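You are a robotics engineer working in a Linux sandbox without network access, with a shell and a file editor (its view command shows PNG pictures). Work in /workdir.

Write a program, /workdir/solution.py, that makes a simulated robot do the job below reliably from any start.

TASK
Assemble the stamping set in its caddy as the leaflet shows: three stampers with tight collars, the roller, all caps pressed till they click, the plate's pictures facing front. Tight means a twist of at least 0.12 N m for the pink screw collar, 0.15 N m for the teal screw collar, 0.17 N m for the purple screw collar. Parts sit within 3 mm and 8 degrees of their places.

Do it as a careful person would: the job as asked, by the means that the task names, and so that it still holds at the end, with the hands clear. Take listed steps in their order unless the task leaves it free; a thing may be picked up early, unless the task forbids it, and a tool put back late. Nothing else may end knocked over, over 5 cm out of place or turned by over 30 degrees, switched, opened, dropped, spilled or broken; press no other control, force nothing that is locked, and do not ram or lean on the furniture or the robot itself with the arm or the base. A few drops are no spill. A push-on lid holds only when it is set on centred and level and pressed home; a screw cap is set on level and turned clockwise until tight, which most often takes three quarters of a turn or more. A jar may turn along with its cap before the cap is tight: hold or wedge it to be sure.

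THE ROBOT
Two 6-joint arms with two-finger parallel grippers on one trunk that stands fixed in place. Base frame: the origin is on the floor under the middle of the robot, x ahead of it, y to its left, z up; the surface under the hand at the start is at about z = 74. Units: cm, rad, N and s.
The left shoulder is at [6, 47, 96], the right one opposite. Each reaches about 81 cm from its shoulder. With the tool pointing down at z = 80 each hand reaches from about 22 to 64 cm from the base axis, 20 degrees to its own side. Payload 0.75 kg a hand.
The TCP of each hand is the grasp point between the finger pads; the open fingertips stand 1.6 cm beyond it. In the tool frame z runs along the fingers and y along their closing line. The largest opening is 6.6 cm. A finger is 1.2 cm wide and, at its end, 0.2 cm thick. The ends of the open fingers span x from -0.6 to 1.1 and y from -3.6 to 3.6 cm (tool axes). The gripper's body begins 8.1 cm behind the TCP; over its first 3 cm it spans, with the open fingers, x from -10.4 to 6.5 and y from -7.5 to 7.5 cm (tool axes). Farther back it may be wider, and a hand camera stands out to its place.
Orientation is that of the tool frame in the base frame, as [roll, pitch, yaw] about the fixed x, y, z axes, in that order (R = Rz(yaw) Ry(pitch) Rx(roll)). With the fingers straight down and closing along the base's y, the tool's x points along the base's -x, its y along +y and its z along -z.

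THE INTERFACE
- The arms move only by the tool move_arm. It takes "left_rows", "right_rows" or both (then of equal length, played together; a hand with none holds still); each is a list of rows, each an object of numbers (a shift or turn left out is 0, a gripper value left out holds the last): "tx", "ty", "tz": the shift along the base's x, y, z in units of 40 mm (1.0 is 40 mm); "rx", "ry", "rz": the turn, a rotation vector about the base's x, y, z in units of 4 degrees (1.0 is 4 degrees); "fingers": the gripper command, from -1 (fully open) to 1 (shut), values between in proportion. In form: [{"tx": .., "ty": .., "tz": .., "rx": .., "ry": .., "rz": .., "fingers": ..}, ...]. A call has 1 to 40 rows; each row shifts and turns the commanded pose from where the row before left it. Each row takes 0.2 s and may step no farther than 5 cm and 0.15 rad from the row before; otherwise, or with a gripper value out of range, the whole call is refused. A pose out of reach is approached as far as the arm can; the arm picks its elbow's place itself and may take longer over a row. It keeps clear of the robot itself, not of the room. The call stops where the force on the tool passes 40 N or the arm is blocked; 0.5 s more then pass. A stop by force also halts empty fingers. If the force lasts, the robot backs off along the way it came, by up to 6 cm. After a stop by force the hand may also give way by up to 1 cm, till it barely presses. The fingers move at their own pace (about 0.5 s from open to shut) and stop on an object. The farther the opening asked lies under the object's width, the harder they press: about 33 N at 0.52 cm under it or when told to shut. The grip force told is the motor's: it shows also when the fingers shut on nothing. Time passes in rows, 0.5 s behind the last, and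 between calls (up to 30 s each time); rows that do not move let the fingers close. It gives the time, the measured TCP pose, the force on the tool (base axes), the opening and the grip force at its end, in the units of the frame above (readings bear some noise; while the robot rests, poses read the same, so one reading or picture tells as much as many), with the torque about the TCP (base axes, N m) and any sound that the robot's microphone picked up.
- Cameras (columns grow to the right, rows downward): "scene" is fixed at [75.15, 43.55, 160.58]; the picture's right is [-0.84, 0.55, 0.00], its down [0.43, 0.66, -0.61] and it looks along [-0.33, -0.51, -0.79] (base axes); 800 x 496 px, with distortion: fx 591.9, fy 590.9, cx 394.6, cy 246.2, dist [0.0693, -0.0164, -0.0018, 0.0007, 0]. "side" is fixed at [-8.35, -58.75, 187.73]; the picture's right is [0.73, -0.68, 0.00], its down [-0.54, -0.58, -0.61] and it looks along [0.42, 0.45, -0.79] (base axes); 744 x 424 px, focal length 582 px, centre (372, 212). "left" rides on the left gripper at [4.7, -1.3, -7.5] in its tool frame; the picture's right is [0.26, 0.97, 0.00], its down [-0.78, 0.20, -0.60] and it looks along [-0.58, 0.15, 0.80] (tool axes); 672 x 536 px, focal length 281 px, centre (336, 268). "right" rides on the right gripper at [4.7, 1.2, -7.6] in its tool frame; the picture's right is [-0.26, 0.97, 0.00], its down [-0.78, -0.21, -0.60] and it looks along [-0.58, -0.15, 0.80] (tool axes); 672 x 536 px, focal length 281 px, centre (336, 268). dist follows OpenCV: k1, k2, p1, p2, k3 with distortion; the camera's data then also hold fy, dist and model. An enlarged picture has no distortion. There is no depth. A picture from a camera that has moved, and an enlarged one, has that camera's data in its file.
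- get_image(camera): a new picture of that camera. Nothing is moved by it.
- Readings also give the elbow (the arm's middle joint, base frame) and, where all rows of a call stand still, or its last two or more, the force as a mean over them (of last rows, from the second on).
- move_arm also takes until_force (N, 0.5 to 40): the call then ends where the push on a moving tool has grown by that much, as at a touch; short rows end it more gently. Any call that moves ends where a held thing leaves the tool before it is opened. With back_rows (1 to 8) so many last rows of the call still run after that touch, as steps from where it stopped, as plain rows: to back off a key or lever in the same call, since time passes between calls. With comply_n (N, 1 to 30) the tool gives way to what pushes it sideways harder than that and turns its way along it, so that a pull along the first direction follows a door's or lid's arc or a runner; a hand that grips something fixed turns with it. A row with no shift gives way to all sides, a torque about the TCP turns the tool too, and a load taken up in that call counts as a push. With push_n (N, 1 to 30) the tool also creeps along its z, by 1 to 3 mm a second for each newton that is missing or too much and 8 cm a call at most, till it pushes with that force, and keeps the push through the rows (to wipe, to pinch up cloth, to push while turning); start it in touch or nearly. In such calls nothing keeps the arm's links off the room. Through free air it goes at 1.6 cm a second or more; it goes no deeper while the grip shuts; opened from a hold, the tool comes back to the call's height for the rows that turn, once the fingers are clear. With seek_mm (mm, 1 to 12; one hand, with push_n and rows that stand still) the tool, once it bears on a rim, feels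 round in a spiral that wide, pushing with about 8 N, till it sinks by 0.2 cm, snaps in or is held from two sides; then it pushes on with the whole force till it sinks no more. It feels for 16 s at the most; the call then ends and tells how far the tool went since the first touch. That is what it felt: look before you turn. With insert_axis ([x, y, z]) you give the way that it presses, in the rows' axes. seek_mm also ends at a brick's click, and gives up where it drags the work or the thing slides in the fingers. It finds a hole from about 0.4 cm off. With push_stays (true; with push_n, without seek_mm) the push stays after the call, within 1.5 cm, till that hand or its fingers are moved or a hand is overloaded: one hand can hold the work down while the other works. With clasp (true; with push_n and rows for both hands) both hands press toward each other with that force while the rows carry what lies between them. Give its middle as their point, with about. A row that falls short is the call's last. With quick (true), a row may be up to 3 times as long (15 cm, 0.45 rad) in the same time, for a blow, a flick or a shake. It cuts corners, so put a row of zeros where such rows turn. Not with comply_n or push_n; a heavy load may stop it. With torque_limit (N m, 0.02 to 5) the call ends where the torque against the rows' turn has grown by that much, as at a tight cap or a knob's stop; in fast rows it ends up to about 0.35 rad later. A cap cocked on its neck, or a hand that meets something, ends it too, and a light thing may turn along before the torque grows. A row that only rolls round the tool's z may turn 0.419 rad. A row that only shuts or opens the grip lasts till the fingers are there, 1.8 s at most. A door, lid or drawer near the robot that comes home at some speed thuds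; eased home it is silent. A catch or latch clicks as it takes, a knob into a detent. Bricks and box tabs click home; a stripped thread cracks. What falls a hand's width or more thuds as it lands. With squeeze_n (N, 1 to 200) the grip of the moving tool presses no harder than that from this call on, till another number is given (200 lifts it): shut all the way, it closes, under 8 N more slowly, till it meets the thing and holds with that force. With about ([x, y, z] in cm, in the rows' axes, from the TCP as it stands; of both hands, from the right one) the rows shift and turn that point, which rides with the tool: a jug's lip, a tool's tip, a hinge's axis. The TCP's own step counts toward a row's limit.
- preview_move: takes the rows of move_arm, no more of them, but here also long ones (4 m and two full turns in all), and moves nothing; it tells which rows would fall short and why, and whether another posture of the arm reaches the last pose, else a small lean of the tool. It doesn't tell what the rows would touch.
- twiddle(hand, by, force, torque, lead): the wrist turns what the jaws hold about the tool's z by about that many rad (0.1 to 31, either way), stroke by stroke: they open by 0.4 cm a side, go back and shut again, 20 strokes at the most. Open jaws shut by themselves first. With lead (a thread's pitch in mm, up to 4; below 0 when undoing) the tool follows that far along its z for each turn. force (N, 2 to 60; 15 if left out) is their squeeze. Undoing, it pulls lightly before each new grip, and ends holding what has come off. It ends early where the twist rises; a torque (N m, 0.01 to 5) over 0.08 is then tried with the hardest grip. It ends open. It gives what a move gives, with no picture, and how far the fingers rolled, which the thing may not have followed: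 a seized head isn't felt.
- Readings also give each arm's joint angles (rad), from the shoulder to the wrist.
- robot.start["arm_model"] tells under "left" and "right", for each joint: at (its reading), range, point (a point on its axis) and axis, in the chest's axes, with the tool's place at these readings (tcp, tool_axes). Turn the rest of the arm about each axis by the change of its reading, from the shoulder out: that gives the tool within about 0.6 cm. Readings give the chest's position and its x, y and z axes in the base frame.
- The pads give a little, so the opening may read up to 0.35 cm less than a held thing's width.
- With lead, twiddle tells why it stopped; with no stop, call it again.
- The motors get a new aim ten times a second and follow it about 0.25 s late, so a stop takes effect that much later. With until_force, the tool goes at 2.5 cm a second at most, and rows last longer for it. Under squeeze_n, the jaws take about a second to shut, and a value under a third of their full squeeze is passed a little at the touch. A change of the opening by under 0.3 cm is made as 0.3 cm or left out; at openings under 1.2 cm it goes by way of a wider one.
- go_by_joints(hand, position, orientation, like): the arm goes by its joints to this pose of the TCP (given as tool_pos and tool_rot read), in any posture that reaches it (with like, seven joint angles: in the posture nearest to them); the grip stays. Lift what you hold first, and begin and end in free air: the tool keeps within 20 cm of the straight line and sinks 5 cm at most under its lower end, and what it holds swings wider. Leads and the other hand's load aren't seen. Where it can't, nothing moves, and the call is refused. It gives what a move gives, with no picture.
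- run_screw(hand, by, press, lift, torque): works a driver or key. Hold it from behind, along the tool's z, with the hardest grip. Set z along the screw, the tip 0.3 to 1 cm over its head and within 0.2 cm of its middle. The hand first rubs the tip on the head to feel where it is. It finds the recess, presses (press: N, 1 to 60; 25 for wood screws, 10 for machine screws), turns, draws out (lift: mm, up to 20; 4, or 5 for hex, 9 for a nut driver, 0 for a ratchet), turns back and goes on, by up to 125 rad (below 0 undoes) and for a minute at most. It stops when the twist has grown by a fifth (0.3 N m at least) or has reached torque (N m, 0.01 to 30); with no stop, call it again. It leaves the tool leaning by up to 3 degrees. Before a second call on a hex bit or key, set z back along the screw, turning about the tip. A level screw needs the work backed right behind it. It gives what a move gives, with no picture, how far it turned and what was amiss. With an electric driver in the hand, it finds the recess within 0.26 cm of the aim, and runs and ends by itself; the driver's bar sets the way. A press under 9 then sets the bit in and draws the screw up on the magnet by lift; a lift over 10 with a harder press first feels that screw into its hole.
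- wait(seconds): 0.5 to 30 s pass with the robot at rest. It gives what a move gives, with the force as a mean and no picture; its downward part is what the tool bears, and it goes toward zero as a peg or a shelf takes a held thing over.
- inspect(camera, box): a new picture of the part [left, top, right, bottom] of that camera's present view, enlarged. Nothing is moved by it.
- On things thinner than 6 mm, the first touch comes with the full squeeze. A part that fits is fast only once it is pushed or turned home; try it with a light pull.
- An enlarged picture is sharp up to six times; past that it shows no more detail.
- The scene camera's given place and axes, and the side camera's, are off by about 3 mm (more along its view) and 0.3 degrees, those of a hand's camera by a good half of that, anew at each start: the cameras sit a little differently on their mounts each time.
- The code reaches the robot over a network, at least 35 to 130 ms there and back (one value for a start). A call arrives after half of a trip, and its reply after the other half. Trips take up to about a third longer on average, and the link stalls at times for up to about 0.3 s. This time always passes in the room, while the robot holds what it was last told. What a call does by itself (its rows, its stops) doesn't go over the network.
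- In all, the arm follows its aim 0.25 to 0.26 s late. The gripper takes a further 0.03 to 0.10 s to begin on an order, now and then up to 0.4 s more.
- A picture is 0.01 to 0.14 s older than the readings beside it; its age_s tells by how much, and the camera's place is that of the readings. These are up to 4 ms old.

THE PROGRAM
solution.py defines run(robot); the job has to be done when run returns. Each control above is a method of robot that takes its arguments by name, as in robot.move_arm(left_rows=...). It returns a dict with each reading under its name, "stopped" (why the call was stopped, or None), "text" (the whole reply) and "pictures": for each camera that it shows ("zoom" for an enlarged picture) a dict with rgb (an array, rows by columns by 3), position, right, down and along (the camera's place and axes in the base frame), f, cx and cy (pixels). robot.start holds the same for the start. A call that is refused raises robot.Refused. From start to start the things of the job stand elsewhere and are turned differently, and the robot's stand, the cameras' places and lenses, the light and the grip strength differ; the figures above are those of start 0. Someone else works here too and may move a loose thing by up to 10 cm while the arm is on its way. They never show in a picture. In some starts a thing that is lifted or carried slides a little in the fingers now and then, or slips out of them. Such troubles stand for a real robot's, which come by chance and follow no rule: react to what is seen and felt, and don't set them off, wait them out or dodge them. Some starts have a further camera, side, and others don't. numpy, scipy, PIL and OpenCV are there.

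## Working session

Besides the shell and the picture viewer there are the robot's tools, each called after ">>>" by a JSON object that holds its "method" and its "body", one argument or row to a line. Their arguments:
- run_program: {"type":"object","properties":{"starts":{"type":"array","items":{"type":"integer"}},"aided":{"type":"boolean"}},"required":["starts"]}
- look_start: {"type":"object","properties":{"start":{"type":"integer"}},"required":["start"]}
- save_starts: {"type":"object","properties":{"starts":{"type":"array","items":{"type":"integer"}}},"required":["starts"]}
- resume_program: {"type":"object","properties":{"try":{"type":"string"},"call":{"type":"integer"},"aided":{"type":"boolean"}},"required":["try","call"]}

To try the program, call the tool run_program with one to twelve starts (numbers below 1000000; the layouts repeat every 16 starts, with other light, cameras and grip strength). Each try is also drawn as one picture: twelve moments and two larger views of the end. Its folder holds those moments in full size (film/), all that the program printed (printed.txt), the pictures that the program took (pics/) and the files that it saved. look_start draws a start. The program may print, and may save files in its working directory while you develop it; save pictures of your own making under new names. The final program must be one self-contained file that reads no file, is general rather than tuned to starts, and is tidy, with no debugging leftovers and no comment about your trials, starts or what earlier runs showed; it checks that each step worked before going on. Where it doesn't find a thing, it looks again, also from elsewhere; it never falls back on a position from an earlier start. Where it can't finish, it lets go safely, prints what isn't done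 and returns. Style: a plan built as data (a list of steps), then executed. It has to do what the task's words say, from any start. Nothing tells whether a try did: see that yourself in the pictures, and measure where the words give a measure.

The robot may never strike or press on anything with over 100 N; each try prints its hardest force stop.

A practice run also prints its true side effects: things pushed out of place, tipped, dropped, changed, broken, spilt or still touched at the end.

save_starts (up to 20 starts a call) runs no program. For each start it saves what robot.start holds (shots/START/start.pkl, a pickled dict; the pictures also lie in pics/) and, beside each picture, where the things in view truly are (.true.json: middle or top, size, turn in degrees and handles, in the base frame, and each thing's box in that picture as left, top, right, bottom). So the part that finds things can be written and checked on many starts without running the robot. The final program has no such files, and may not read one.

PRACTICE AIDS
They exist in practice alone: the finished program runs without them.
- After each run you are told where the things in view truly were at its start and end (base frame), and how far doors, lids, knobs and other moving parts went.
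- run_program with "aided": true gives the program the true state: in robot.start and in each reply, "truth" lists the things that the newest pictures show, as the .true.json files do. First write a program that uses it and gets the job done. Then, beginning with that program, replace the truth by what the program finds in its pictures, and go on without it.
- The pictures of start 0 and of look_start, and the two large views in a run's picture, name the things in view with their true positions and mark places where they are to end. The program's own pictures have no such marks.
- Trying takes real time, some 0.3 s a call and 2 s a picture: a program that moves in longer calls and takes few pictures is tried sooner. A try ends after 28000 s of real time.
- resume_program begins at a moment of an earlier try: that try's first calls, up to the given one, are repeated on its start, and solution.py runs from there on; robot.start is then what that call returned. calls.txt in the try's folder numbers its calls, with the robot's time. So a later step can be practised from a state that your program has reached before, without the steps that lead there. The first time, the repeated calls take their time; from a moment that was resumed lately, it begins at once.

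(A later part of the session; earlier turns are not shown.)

```bash
cd /workdir; sed -n 1,62p runs/023_start2/log.txt | cut -c1-150 | grep -v "not regis"; echo; sed -n 1,48p runs/023_start12/log.txt | cut -c1-150| grep -v "not regis"
```

```text
     restate True left [0. 0. 0. 0. 0. 0.] -> [-0. -2. 10. -0. -8. -0.]
     restate True right [0. 0. 0. 0. 0. 0.] -> [-0. -0. -0.  1.  2. -0.]
     restate True left [-1. -2.  3.  1. -3.  1.] -> [ 1.  0.  2. -1. -3.  2.]
   #10 look left fix [ 0.18 -0.74  0.65] [1.06 0.81 0.76]
     restate True left [-0.  0.  5. -1. -5.  0.] -> [ 2. -0.  7. -1. -7.  1.]
     restate True left [ 2. -2. 10. -2. -4. -3.] -> [ 2. -2. 10. -2. -3. -3.]
     restate True left [-1.  2. -4.  3.  4. -4.] -> [ 1.  3. -5. -3.  4. -0.]
     restate True left [-1.  2. -4.  5.  2. -1.] -> [-1.  1.  1.  4.  2.  0.]
     restate True left [-3.  1. -2.  8.  1. -8.] -> [-4.  2. -3.  8.  2. -8.]
     restate True left [ 2. -5.  8. -2. -7.  0.] -> [ 1. -4.  8. -2.  0. -0.]
     restate True right [-1. -5.  9.  1. -7. -0.] -> [-1. -4.  7.  1. -6. -0.]
     restate True right [-4. -4.  2.  5. -1. -8.] -> [-3. -1.  2.  2. -5. -5.]
     restate True right [-3. -3.  6.  4. -1. -4.] -> [-2. -4.  6.  2. -0. -3.]
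     restate True right [ -3.   7. -10.  -2.   5.   0.] -> [ -3.   8. -11.  -1.   6.   2.]
     restate True right [-1.  2. -2. -4.  1. -3.] -> [-0.  0.  0. -3.  0. -1.]
     restate True right [ 1.  2. -1. -4. -2. -1.] -> [ 1.  2. -2. -3. -1. -1.]
     restate True right [ 4. -5. -3. -2.  8.  2.] -> [ 4. -5. -2. -2.  9.  2.]
 #61 survey 18s caddy [47.74 -6.29 77.2 ] leaflet [ 65.69 -13.47]
    teal barrel [61.2  -2.21 75.58] s0.76 az -14  err [ 0.16 -0.22 -0.02] tilt 88/88
STEP 1 put teal barrel #61 t68
  grasp right tilt 48 az 15 camz -0.7 q [ 0.82  1.16  0.85 -0.93  0.54  1.22] h0.9 skew 29 rise 3.5 66 8.9s
     restate True right [-2. -4. -3.  2. -2.  0.] -> [-3.  1. -3.  3. -2. -2.]
  #67 locate s0.80 [61.2  -1.88 75.56]  err [ 0.15  0.1  -0.04] tilt 89/88
  grasp right tilt 48 az 20 camz -0.7 q [ 0.8   1.14  0.88 -0.88  0.46  1.11] h0.9 skew 34 rise 3.3 66 0.3s
     land 1 [ 0.02  0.06 -0.11] trim [0. 0. 0. 0. 0. 0.]
  #71 locate s0.70 [61.26 -1.87 75.54]  err [ 0.22  0.11 -0.06] tilt 89/88
     land 1 [-0.07  0.09  0.01] trim [0. 0. 0. 0. 0. 0.]
  #75 down [ 0.15 -0.06  0.19] [ 0.8   1.14  0.89 -0.93  0.45  1.14] F [-4.1 -3.1  4.1]
  #79 locate s0.70 [61.63 -1.97 75.51]  err [ 0.39  0.22 -0.09] tilt 88/87
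  grasp right tilt 46 az 15 camz -0.7 q [ 0.81  1.16  0.83 -0.86  0.56  1.15] h0.9 skew 9 rise 3.5 66 0.4s
     restate True right [  4.  -5.   6. -12.  -1.   9.] -> [  3.  -1.   8. -12.  -5.   9.]
  #85 locate s0.77 [61.54 -1.98 75.52]  err [ 0.3   0.2  -0.08] tilt 88/87
  grasp right tilt 48 az 15 camz -0.7 q [ 0.81  1.15  0.87 -0.94  0.53  1.23] h0.9 skew 8 rise 3.5 66 0.4s
     land 1 [ 0.01  0.02 -0.11] trim [0. 0. 0. 0. 0. 0.]
  #89 locate s0.71 [61.63 -2.   75.51]  err [ 0.39  0.19 -0.09] tilt 88/87
     land 1 [0.05 0.1  0.13] trim [0. 0. 0. 0. 0. 0.]
  #93 down [-0.03  0.18  0.03] [ 0.82  1.15  0.85 -0.93  0.54  1.22] F [-10.4  -9.7   5.5]
  #95 held s0.79 sup0.75 w3.43 foot [1.24 0.11 0.76]  err [ 0.6   0.2  -0.05] tilt 88/88
  #97 held s0.79 sup0.87 w3.43 foot [1.31 0.14 0.78]  err [ 0.56  0.19 -0.14] tilt 87/88
  place rest [ 38.19 -13.64  76.29] up [-0.   -1.    0.05] v11.6 right tilt 48 az -81 camz -0.7 q [ 1.02  1.1   0.93 -0.6   1.78  2.53]
     restate True right [ 5. -8.  9.  0. -2. -0.] -> [ 5. -3. 11.  1. -3.  1.]
  #102 held s0.83 sup0.79 w3.43 foot [1.42 0.15 0.51]  err [ 0.05 -0.39 -0.01] tilt 88/88
     land 1 [-0.08 -0.   -0.02] trim [0. 0. 0. 0. 0. 0.]
  #104 lower from [-0.08 -0.    0.38] [-0.2 -0.  -0.3]
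  #105 lowered True [0.01 0.15 0.07] F [ -7.1 -13.8   5.4]
  grasp right tilt 34 az 90 camz 0.6 q [0.49 0.55 2.02 1.08 0.6  1.09] h4.4  rise 3.3 66 0.2s
     restate True right [ -5.  -0.   6.  10.  -2. -14.] -> [ -4.  -0.   7.   8.  -4. -10.]
  #114 locate s0.80 [ 38.11 -15.66  76.45]  err [-0.03  0.02  0.05] tilt 86/88
  grasp right tilt 41 az 90 camz 0.7 q [0.45 0.59 2.04 1.29 0.67 0.87] h4.4  rise 3.3 66 0.1s
     land 2 [-0.11  0.   -0.11] trim [-1. -1. -5.  0.  0. -1.]
  #120 locate s0.78 [ 38.11 -15.65  76.47]  err [-0.03  0.03  0.07] tilt 86/88
     land 2 [ 0.09 -0.01 -0.26] trim [ 0. -6.  3.  3.  1. -5.]
  #126 down [ 0.07  0.07 -0.11] [0.45 0.59 2.03 1.27 0.67 0.89] F [-6.5 -2.7  4.5]
  #128 held s0.88 sup0.84 w3.23 foot [ 3.65 -0.03  3.76]  err [0.01 0.02 0.12] tilt 86/88

     restate True left [0. 0. 0. 0. 0. 0.] -> [-1. -1.  2.  0.  1. -1.]
     restate True right [0. 0. 0. 0. 0. 0.] -> [ 0.  1. -1.  0.  5. -1.]
     restate True left [ 4.  1. -2.  1. -1.  1.] -> [ 4.  2. -3.  1. -0.  1.]
     restate True left [ 1. -1.  2. -2. -3.  1.] -> [ 0. -0.  1. -0. -1. -0.]
     restate True left [-0. -1. 11.  0. -1. -5.] -> [-0. -1. 10.  0. -0. -5.]
     restate True left [  3.  -3.  13. -11. -12.  11.] -> [  4.  -1.   4. -11. -10.   9.]
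     restate True left [ 1.  2. -1.  3. -0.  2.] -> [2. 2. 2. 3. 1. 1.]
     restate True left [ -0.   5. -11.   2.   4.   5.] -> [ -1.   6. -12.   2.   4.   4.]
     restate True left [-1. -8.  4.  3.  4. -1.] -> [-2. -8.  5.  3.  4. -2.]
     restate True right [-4.  4. -3. -2.  3. -7.] -> [-4.  4. -5. -3.  4. -6.]
     restate True right [-2.  0.  2.  5.  1. -4.] -> [-1.  0.  4.  3. -0. -1.]
     restate True right [-0.  1. -1. -1.  2.  4.] -> [-0.  1. -0. -1.  2.  4.]
     restate True right [ 1. -5. 11.  3. -8. -3.] -> [-0. -1.  3.  4. -5. -3.]
     restate True right [-1.  2. -3. -2.  4. -4.] -> [-1.  1. -2. -2.  3. -4.]
     restate True right [ 1.  1. -1. -5. -2. -3.] -> [ 1.  2. -2. -3. -5. -6.]
     restate True right [ 1. -2. -3.  1.  6. -1.] -> [ 2. -2. -2.  1.  6.  1.]
 #61 survey 19s caddy [53.22 -2.33 77.2 ] leaflet [69.94  1.41]
    teal barrel [66.15  3.09 75.59] s0.77 az 14  err [ 0.13 -0.09 -0.01] tilt 89/87
STEP 1 put teal barrel #61 t68
  grasp left tilt 50 az -25 camz -0.8 q [-0.7   1.22  0.72  0.54  0.39 -0.7 ] h0.9 skew -39 rise 3.4 66 8.5s
     restate True left [ 5.  1. -1. -4. -4.  8.] -> [ 5.  2. -3. -2. -5.  6.]
  #67 locate s0.73 [66.08  3.02 75.59]  err [ 0.06 -0.15 -0.01] tilt 88/87
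  grasp left tilt 50 az -25 camz -0.8 q [-0.7   1.22  0.72  0.54  0.39 -0.7 ] h0.9 skew -39 rise 3.4 66 0.2s
     land 2 [-0.04 -0.07  0.04] trim [ 3.  1. -2. -4.  0.  8.]
  #73 locate s0.68 [66.03  3.05 75.6 ]  err [ 0.01 -0.12 -0.  ] tilt 87/87
     land 2 [-0.01 -0.26 -0.21] trim [ 2. -6.  7. -3. -7.  1.]
  #79 down [0.   0.02 0.08] [-0.71  1.22  0.73  0.61  0.39 -0.77] F [-9.3  9.5  4.7]
  #83 locate s0.73 [66.91  2.8  75.51]  err [ 0.29 -0.17 -0.09] tilt 86/87
 TROUBLE #83 no grasp takes the teal barrel to its place
     restate True left [-2. -5.  2.  1.  5. -4.] -> [-3. -6.  4.  1.  5. -5.]
 #102 survey 1s caddy [53.22 -2.33 77.2 ] leaflet [69.94  1.41]
    teal barrel [66.91  2.8  75.51] s0.75 az 1  err [ 0.29 -0.17 -0.09] tilt 86/87
STEP 0 put purple barrel #102 t138
  grasp left tilt 37 az -83 camz -0.6 q [-0.44  0.51  1.95 -1.09  0.6   1.89] h4.4  rise 2.3 1 0.3s
   #104 MOVED purple barrel [43.0, 18.9, 77.4] 0 -> [46.5, 17.3, 77.4] 0
   #105 MOVED purple barrel [46.5, 17.3, 77.4] 0 -> [48.1, 16.6, 77.4] 0
     restate True left [ 1. -1.  3.  1.  3. -4.] -> [ 2.  0.  4.  0.  3. -4.]
  #108 locate s0.85 [47.98 16.04 77.33]  err [ 0.15 -0.23 -0.07] tilt 0/0 dyaw 1
  grasp left tilt 38 az -79 camz -0.6 q [-0.44  0.62  1.73 -0.98  0.61  1.7 ] h4.4  rise 2.3 1 0.3s
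     restate True left [ 2.  2. -5.  7.  4. -4.] -> [ 1.  2. -6.  7.  4. -5.]
  #114 locate s0.90 [47.91 16.17 77.43]  err [ 0.09 -0.1   0.03] tilt 1/0 dyaw -0
  grasp left tilt 37 az -82 camz -0.6 q [-0.44  0.63  1.71 -0.95  0.65  1.69] h4.4  rise 2.3 1 0.3s
     land 1 [ 0.07 -0.01 -0.01] trim [ 0. -0.  0. -0. -0.  0.]
  #118 locate s0.91 [47.88 16.18 77.48]  err [ 0.06 -0.09  0.08] tilt 1/0 dyaw 0
     land 1 [ 0.03 -0.    0.  ] trim [ 0. -0.  0. -0. -0.  0.]
```

```bash
cd /workdir; ls; ls src dev runs | head -120; wc -l src/*.py; cat build.py
```

```text
build.py
dev
pics
runs
shots
solution.py
src
start0
tmp
dev:
an1.py
an2.py
an3.py
an4.py
an5.py
an6.py
an7.py
an8.py
an9.py
base.py
cad.py
cal1.py
cal2.py
cal3.py
dv.py
ed.py
lib.py
m1.py
m10.py
m2.py
m3.py
m4.py
m5.py
m6.py
m7.py
m8.py
m9.py
prof.py
rec.py
rig.py
rl.py
shp.py
shp2.py
t1.py
t2.py
t3.py
t4.py
t5.py
t6.py
t7.py
t8.py
u1.py
u2.py
u3.py
u4.py
u5.py
u6.py
util.py

runs:
002_start0
003_start0
004_start0
005_start0
006_start1
007_start10
007_start11
007_start15
007_start6
008_start1
009_start1
010_start1
011_start1
012_start1
013_start4
014_start1
015_start1
016_start1
017_start1
018_start1
019_start1
020_start16
020_start21
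020_start25
020_start26
020_start28
020_start31
021_start1
022_start1
023_start12
023_start2

src:
10_geometry.py
20_arm.py
30_view.py
35_caddy.py
40_parts.py
45_scene.py
46_find.py
50_hand.py
55_planner.py
60_rig.py
70_work.py
    94 src/10_geometry.py
   126 src/20_arm.py
   282 src/30_view.py
   155 src/35_caddy.py
   180 src/40_parts.py
   107 src/45_scene.py
   303 src/46_find.py
   227 src/50_hand.py
   233 src/55_planner.py
   185 src/60_rig.py
   442 src/70_work.py
  2334 total
import glob,sys
parts=[open(f).read() for f in sorted(glob.glob('/workdir/src/[0-9]*.py'))]
body=''.join(parts).rstrip()+'\n'
open('/workdir/dev/lib.py','w').write(body)
if len(sys.argv)>1:
    extra='' if sys.argv[1]=='final' else '\n\nCFG=dict(%s)\n'%(sys.argv[2] if len(sys.argv)>2 else '')+open(f'/workdir/dev/{sys.argv[1]}.py').read()
    open('/workdir/solution.py','w').write(body+extra)
```

```bash
cd /workdir; cat src/70_work.py
```

```text
# ---------------------------------------------------------------- the plan

@dataclass(frozen=True)
class Step:
    """What to do with a part of a unit; within a stage, the units may go in any order.

    The part's foot is to be at the seat, in the frame of its base (or of the caddy); it first meets
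    the base higher by entry. Twist is the least that counts as tight, in N m.
    """
    stage: int
    unit: str
    action: str
    part: str
    base: str = None
    seat: tuple = (0, 0, 0)
    entry: float = 0.0
    twist: float = 0.0


STAMPERS = {'purple': 0.17, 'teal': 0.15, 'pink': 0.12}
THREAD_PITCH, THREAD_LENGTH = 0.2, 0.55
PLAN = [
    *(Step(1, colour, 'put', f'{colour} barrel', None, (*SOCKETS[colour], -1.6), 1.6) for colour in STAMPERS),
    *(Step(2, colour, 'put', f'{colour} jelly', f'{colour} barrel', (0, 0, 4.4), 0.8) for colour in STAMPERS),
    *(step for colour, twist in STAMPERS.items() for step in (
        Step(3, colour, 'put', f'{colour} collar', f'{colour} barrel', (0, 0, 4.4 + THREAD_LENGTH), 1.2),
        Step(3, colour, 'tighten', f'{colour} collar', f'{colour} barrel', (0, 0, 4.4), twist=twist))),
    *(step for colour in STAMPERS for step in (
        Step(4, colour, 'put', f'{colour} cap', f'{colour} collar', (0, 0, 1.28), 0.9),
        Step(4, colour, 'press', f'{colour} cap', f'{colour} collar', (0, 0, 1.11)))),
    Step(5, 'roller', 'put', 'handle', None, (*SOCKETS['yellow'], -2.0), 2.0),
    Step(6, 'roller', 'put', 'roll', 'handle', (0, 0, 5.9), 5.7),
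    Step(6, 'roller', 'put', 'end cap', 'handle', (0, 0, 11.0), 0.6),
    Step(6, 'roller', 'press', 'end cap', 'handle', (0, 0, 10.9)),
    Step(7, 'plate', 'put', 'plate', None, (*SLOT_MIDDLE, -1.6), 1.6),
]
MOST_TRIES, FAR_AWAY = 6, 70.0
SQUEEZES = {'jelly': 15, 'cap': 20, 'roll': 20}


# ---------------------------------------------------------------- the work

class Assembler(Rig):
    """Carries out the steps."""

    def __init__(self, robot):
        super().__init__(robot)
        self.done, self.tries = set(), Counter()
        self.turned, self.fast = {}, set()

    def stack(self, spot, but=None):
        return tuple(part for part in self.scene.standing([but]) if part.placed and norm((part.middle - spot)[:2]) < 2)

    def seat_of(self, step):
        """Where a part's foot belongs, with its base as last seen; the seat is always upright."""
        base = self.scene.parts[step.base].pose if step.base else self.scene.caddy
        return make_pose(apply(base, np.array([step.seat], float))[0], self.scene.caddy[:3, :3])

    def seats_for(self, step):
        """The ways to set a part in. Far away, the plate is set in a little, leaning toward the robot, and slides home."""
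        seat = self.seat_of(step)
        seats = [Place(seat, step.entry, self.stack(seat[:3, 3]), is_seat=True)]
        if step.part == 'plate':
            for lean, depth in ((2, 1.2), (5, 0.85), (9, 0.7)):
                pose = seat @ shift((step.entry - 0.3) * Z) @ turn(Y, -rad(lean)) @ shift((0.3 - depth) * Z)
                seats.append(Place(pose, depth, value=0.4 * lean, is_seat=True))
        return seats

    def sits(self, step):
        """Whether a part, as last seen, is in its seat. One that was screwed or clicked on is not taken off again."""
        part, seat = self.scene.parts[step.part], self.seat_of(step)
        if part in self.fast or self.turned.get(part, 0) > np.pi:
            return part.shape.alike(seat, part.pose)
        off = part.middle - part.shape.middle_at(seat)
        return norm(off[:2]) < 0.35 and abs(off[2]) < 0.3 and angle_between(part.pose[:3, 2], Z) < rad(8)

    @staticmethod
    def grips(hand, grip):
        return -0.5 < hand.opening - grip.width < 0.35 and hand.opening > 0.04

    def check_grip(self, hand, grip):
        if not self.grips(hand, grip):
            raise Trouble(f'the fingers are {hand.opening:.1f} cm apart and do not hold the part')

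    def let_go(self, hand, grip, rise):
        hand.relax()
        hand.set_fingers(opening_for(grip))
        hand.part = None
        hand.rise(rise)

    def approach(self, route):
        """Brings a hand over a loose part and measures it from there; gives the grasp."""
        part = route.part
        for _ in range(5):
            grasp = route.choose_grasp()
            hand, seen = grasp.hand, part.pose
            self.travel(hand, lookout(grasp.tool, grasp.rise + 2))
            hand.set_fingers(opening_for(grasp.grip))
            self.locate(hand, part)
            if not part.shape.alike(seen, part.pose):
                continue
            grasp = route.choose_grasp()
            if grasp.hand is not hand or norm(twist_to(hand.pose, grasp.tool)[3:]) > 0.5:
                continue
            seen = part.pose
            hand.set_fingers(opening_for(grasp.grip))
            hand.land(shift(grasp.rise * Z) @ grasp.tool, tolerance=0.12, tries=2)
            self.locate(hand, part)
            if part.shape.alike(seen, part.pose):
                return replace(grasp, tool=part.shape.carry_along(grasp.tool, seen, part.pose))
            hand.rise(2.0)
        raise Trouble(f'the {part.name} looks different each time')

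    def square_up(self, part, grasp):
        """Turns a lying part into line with the fingers by closing them on it."""
        hand, pivot = grasp.hand, apply(part.pose, grasp.grip.height * Z[None])[0]
        self.come_down(hand, grasp.tool, grasp.rise)
        hand.set_fingers(0.0)
        hand.set_fingers(FULL_OPENING)
        hand.rise(grasp.rise)
        part.pose = shift(pivot) @ turn(Z, grasp.grip.skew) @ shift(-pivot) @ part.pose
        self.locate(hand, part)

    def pick(self, part, grasp, origin):
        """Takes up a part and measures how it sits in the fingers."""
        hand, grip = grasp.hand, grasp.grip
        self.come_down(hand, grasp.tool, grasp.rise)
        hand.set_fingers(0.0, SQUEEZES.get(part.shape.kind, FULL_SQUEEZE))
        self.check_grip(hand, grip)
        hold = inv(hand.pose) @ part.pose
        hand.part, hand.hold = part, shift(-(hold @ np.r_[0, grip.aside, grip.height, 1])[1] * Y) @ hold
        self.fast.discard(part)
        self.turned.pop(part, None)
        self.measure_held(hand, self.look(hand), grounded=True)
        hand.glide(shift((origin.entry + 2.0) * Z) @ hand.pose, 0.6)
        self.check_grip(hand, grip)
        self.measure_held(hand, self.look(hand))

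    @staticmethod
    def come_down(hand, tool, rise):
        """Brings the open fingers down round a part."""
        hand.land(shift(rise * Z) @ tool, tolerance=0.12, tries=2)
        hand.glide(shift(0.5 * Z) @ tool, 0.6)
        miss = apply(hand.pose, PAD[None])[0] - apply(tool, PAD[None])[0] - 0.5 * Z
        if miss[2] > 0.6:
            raise Trouble('the fingers have met something on the way down')
        hand.glide(shift(-miss) @ tool, 0.3)

    def line_up(self, hand, step, place, goal):
        """Holds the part just over its place, as the hand's camera sees both; gives the goal as it now stands."""
        for attempt in range(5):
            view = self.look(hand)
            self.measure_held(hand, view)
            if place.is_seat and step.base:
                base = self.scene.parts[step.base]
                sighting = self.finder.fit_standing(view, base, base.pose)
                if sighting.support > 0.45:
                    base.pose = sighting.pose
                goal = make_pose(self.seat_of(step)[:3, 3], goal[:3, :3])
            over = shift((place.entry + 0.4) * Z) @ goal
            error = twist_to(over, hand.part.pose)
            if attempt and norm(error[:2]) < 0.07 + 0.02 * attempt and abs(error[2]) < 0.25 and norm(error[3:]) < 0.035:
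                break
            hand.land(over @ inv(hand.hold), hand.hold[:3, 3], tolerance=0.06 if place.is_seat else 0.3)
            if not place.is_seat:
                break
        return goal

    @staticmethod
    def height_over(hand, goal):
        return (hand.pose @ hand.hold)[2, 3] - goal[2, 3]

    def lower(self, hand, place, goal):
        """Lowers the held part gently; tells whether it went all the way."""
        tool = goal @ inv(hand.hold)
        for height in np.r_[np.arange(place.entry - 0.5, 0.25, -0.8), -0.1]:
            hand.glide(shift(height * Z) @ tool, 0.3)
            if self.height_over(hand, goal) - height > 0.45:
                hand.follow([hand.intent], push=4)
                if self.height_over(hand, goal) - height > 0.45:
                    return False
        if place.is_seat:
            hand.follow([hand.intent], push=4)
        return self.height_over(hand, goal) < 0.22

    def set_down(self, hand, grip, step, place, goal):
        """Brings the held part to a place and sets it in."""
        self.travel(hand, shift((place.entry + 2.0) * Z) @ goal @ inv(hand.hold))
        for attempt in range(4):
            self.check_grip(hand, grip)
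            goal = self.line_up(hand, step, place, goal)
            if self.lower(hand, place, goal) or not place.is_seat:
                return
            self.measure_held(hand, self.look(hand))
            if attempt and self.height_over(hand, goal) > 0.22:
                hand.relax()
                hand.feel_round(6)
            if self.height_over(hand, goal) < 0.22:
                return
            hand.relax()
            hand.glide(shift((place.entry + 1.2) * Z) @ goal @ inv(hand.hold), 0.6)
        raise Trouble(f'the {hand.part.name} does not go in')

    def deliver(self, route, step, grasp, origin):
        """Sets the held part in its seat, or down for another grasp; if that fails, back where it came from."""
        hand, part = grasp.hand, route.part
        place, goal = route.choose_place(hand, grasp.grip, route.places + [origin])
        if place is None:
            place, goal = origin, origin.pose
        if place.is_seat:
            part.berths.append(self.seat_of(step))
        try:
            self.set_down(hand, grasp.grip, step, place, goal)
        except Trouble:
            if self.grips(hand, grasp.grip) and place is not origin:
                hand.relax()
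                hand.rise(np.clip(place.entry + 1.5 - self.height_over(hand, goal), 0.5, 8))
                self.set_down(hand, grasp.grip, step, origin, route.choose_place(hand, grasp.grip, [origin])[1])
            raise
        part.pose, part.placed = hand.pose @ hand.hold, place.is_seat
        if place.is_seat and part.shape.kind == 'collar':
            self.start_thread(hand, part)
        self.let_go(hand, grasp.grip, route.rise(place, grasp.grip))

    def put(self, step):
        part = self.scene.parts[step.part]
        if part.pose is None:
            raise Trouble(f'the {part.name} is not to be seen')
        route = Route(self.scene, self.hands, part, self.seats_for(step))
        for _ in range(7):
            grasp, heard = self.approach(route), len(self.link.sounds)
            if self.sits(step):
                part.placed = True
                return
            if abs(grasp.grip.skew) > rad(12):
                self.square_up(part, grasp)
                continue
            origin = route.origin()
            self.pick(part, grasp, origin)
            self.deliver(route, step, grasp, origin)
            if part.placed:
                if part.shape.kind == 'cap' and self.clicked(heard):
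                    self.fast.add(part)
                return self.check_seated(grasp.hand, step)
        raise Trouble(f'the {part.name} could not be brought to its place')

    def clicked(self, since):
        return any('snap' in sound for sound in self.link.sounds[since:])

    def check_seated(self, hand, step):
        """Looks whether a part stands in its seat."""
        part, seat = self.scene.parts[step.part], self.seat_of(step)
        part.pose = make_pose(seat[:3, 3], set_upright(part.pose))
        hand.glide(hand.pose_at(hand.intent) @ shift(-1.0 * Z))
        sighting = self.finder.fit_berthed(self.look(hand), part, part.pose)
        if sighting.support > 0.45:
            part.pose = sighting.pose
        if max(sighting.score, sighting.support) < LEAST_SCORE or not self.sits(step):
            self.undo(part)
            raise Trouble(f'the {part.name} does not sit right')

    def turn_about(self, hand, start, axis, angles):
        """Turns the hand clockwise from its start pose about the vertical through the axis, following the thread."""
        screwing = shift(axis - THREAD_PITCH * angles[:, None] / (2 * np.pi) * Z) @ turn(Z, -angles) @ shift(-axis)
        hand.follow(hand.joints_for(screwing @ start), 2.0, 0.1, push=2)

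    def start_thread(self, hand, collar):
        """Gives a collar that has just been set on its first turn, as far as the hand has room."""
        start, axis = hand.pose, collar.pose[:3, 3]
        angles = rad(np.arange(5, 61, 5))
        tools = shift(axis) @ turn(Z, -angles) @ shift(-axis) @ start
        costs = station_cost(self.scene, hand, tools, hand.opening + FINGER_ROOM, 3.0, self.stack(axis))
        angles = angles[np.isfinite(np.cumsum(costs))]
        hand.part, self.turned[collar] = None, 0.0
        if len(angles):
            self.turn_about(hand, start, axis, angles)
            self.turned[collar] = angles[-1]

    @staticmethod
    def resistance(hand):
        """The twist, in N m, that works against a clockwise turn."""
        return -hand.reading('moment') @ hand.pose[:3, 2]

    def stroke(self, hand, collar, axis, sweep, target):
        """Turns a gripped collar by up to the sweep, the slower the nearer the thread's end; tells whether it is tight."""
        start, angle, firm = hand.pose, 0.0, 0.0
        while angle < sweep - 0.01:
            turns = self.turned[collar] / (2 * np.pi)
            step = min(rad(3 if firm else 45 if turns < 2.2 else 15 if turns < 2.8 else 7.5), sweep - angle)
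            self.turn_about(hand, start, axis, np.linspace(angle, angle + step, 7)[1:])
            angle, self.turned[collar] = angle + step, self.turned[collar] + step
            resistance = self.resistance(hand)
            if resistance > target:
                return True
            firm = firm + step if resistance > 0.11 else 0.0
            if firm > rad(35) and resistance > 0.7 * target:
                return True
        return False

    def tighten(self, step):
        collar = self.scene.parts[step.part]
        if collar in self.fast:
            return
        self.turned.setdefault(collar, 0.0)
        grip, stack = Grip(0.7, 2 * collar.shape.radius), self.stack(collar.middle)
        axis = self.seat_of(step)[:3, 3]
        hand, first, sweep = choose_stroke(self.scene, self.hands, axis + (grip.height + 0.2) * Z, opening_for(grip), stack)
        self.travel(hand, lookout(first, 4.5))
        hand.set_fingers(opening_for(grip))
        self.look(hand)
        hand.land(shift(2.5 * Z) @ first, tolerance=0.12, tries=2)
        sighting = self.finder.fit_standing(self.look(hand), collar, collar.pose)
        centring = (sighting.pose[:3, 3] - axis) * [1, 1, 0] * (sighting.support > 0.45)
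        axis, first = axis + centring, shift(centring - 0.2 * Z) @ first
        for count in itertools.count():
            left = max(THREAD_LENGTH - THREAD_PITCH * self.turned[collar] / (2 * np.pi), 0)
            tool = shift(left * Z) @ first
            if count:
                back = shift(axis) @ turn(Z, np.linspace(-sweep, 0, 13)[1:]) @ shift(-axis) @ tool
                hand.follow(hand.joints_for(back))
            else:
                hand.glide(tool, 0.6)
            hand.restate()
            clockwise = np.r_[np.cross(-Z, tool[:3, 3] - axis), -Z] * rad(5)
            hand.land(tool, tolerance=0.15, tries=2, onward=clockwise)
            hand.set_fingers(0.0)
            self.check_grip(hand, grip)
            tight = self.stroke(hand, collar, axis, sweep, 2 * step.twist + 0.05)
            hand.relax()
            hand.set_fingers(opening_for(grip))
            collar.pose = make_pose(axis + left * Z, collar.pose[:3, :3])
            if tight:
                self.fast.add(collar)
                break
            if self.turned[collar] > 5 * 2 * np.pi:
                raise Trouble(f'the {collar.name} does not come tight')
        hand.rise(3.0)
        self.check_seated(hand, step)

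    def press(self, step):
        cap = self.scene.parts[step.part]
        if cap in self.fast:
            return
        top = apply(cap.pose, cap.shape.height * Z[None])[0]
        hand, tool = choose_press(self.scene, self.hands, top, self.stack(top))
        self.travel(hand, lookout(tool, 4.0))
        hand.set_fingers(0.0)
        self.look(hand)
        hand.land(shift(0.6 * Z) @ tool, FINGERTIP, tolerance=0.1, tries=3)
        hand.glide(shift(-0.15 * Z) @ tool, 0.3)
        heard = len(self.link.sounds)
        for force in (8, 14, 19, 24, 28, 32):
            hand.follow([hand.intent], 0.5, push=force)
            if self.clicked(heard):
                self.fast.add(cap)
                break
        hand.follow([hand.intent], 0.8)
        hand.rise(2.5)
        hand.set_fingers(FULL_OPENING)
        if not self.clicked(heard):
            raise Trouble(f'the {cap.name} did not click')
        self.check_seated(hand, step)

    def undo(self, part):
        """Counts a part as loose again, and the steps with it and those that build on it as open."""
        first = next(step for step in PLAN if step.part == part.name)
        for step in PLAN[PLAN.index(first):]:
            if step.unit == first.unit:
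                self.done.discard(step)
                self.scene.parts[step.part].placed = False

    def back_off(self):
        """Opens the fingers and takes the hands clear."""
        for hand in self.hands:
            if hand.parked:
                continue
            if hand.part:
                hand.part.pose, hand.part = hand.pose @ hand.hold, None
            hand.relax()
            hand.set_fingers(min(hand.opening + FINGER_ROOM, FULL_OPENING))
            hand.rise(5.0)
            self.park(hand)

    def review(self):
        """Looks whether the top part of each unit is still in its place, and where the loose parts are."""
        groups = self.overview()
        for name in dict.fromkeys(step.unit for step in PLAN):
            for step in reversed([step for step in PLAN if step.unit == name and step.action == 'put' and step in self.done]):
                part = self.scene.parts[step.part]
                if self.finder.judge(sum(groups, []), part) > 0.3:
                    break
                part.berths.append(part.pose)
                self.undo(part)
        self.survey(groups)

    def next_step(self):
        """The open step to take now: one that has failed waits for the others, and parts far away are fetched first."""
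        def urgency(step):
            part = self.scene.parts[step.part]
            far = part.pose is not None and min(norm(part.middle - hand.model.shoulder) for hand in self.hands) > FAR_AWAY
            return step.stage, self.tries[step], step.action == 'put', not far

        firsts = {}
        for step in PLAN:
            if step not in self.done:
                firsts.setdefault(step.unit, step)
        return min((step for step in firsts.values() if self.tries[step] < MOST_TRIES), key=urgency, default=None)

    def assemble(self):
        self.prepare()
        while step := self.next_step():
            self.tries[step] += 1
            try:
                getattr(self, step.action)(step)
                self.done.add(step)
                if self.next_step():
                    continue
            except Trouble as trouble:
                print(f'{step.action} the {step.part}: {trouble}')
            for recovery in (self.back_off, self.review):
                insist(recovery)


def insist(action):
    """Tries an action up to three times."""
    for _ in range(2):
        try:
            return action()
        except Trouble as trouble:
            print(trouble)
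    return action()


def run(robot):
    assembler = Assembler(robot)
    try:
        assembler.assemble()
    except Trouble as trouble:
        print(f'giving up: {trouble}')
    for step in PLAN:
        if step not in assembler.done:
            print(f'not done: {step.action} the {step.part}')
```

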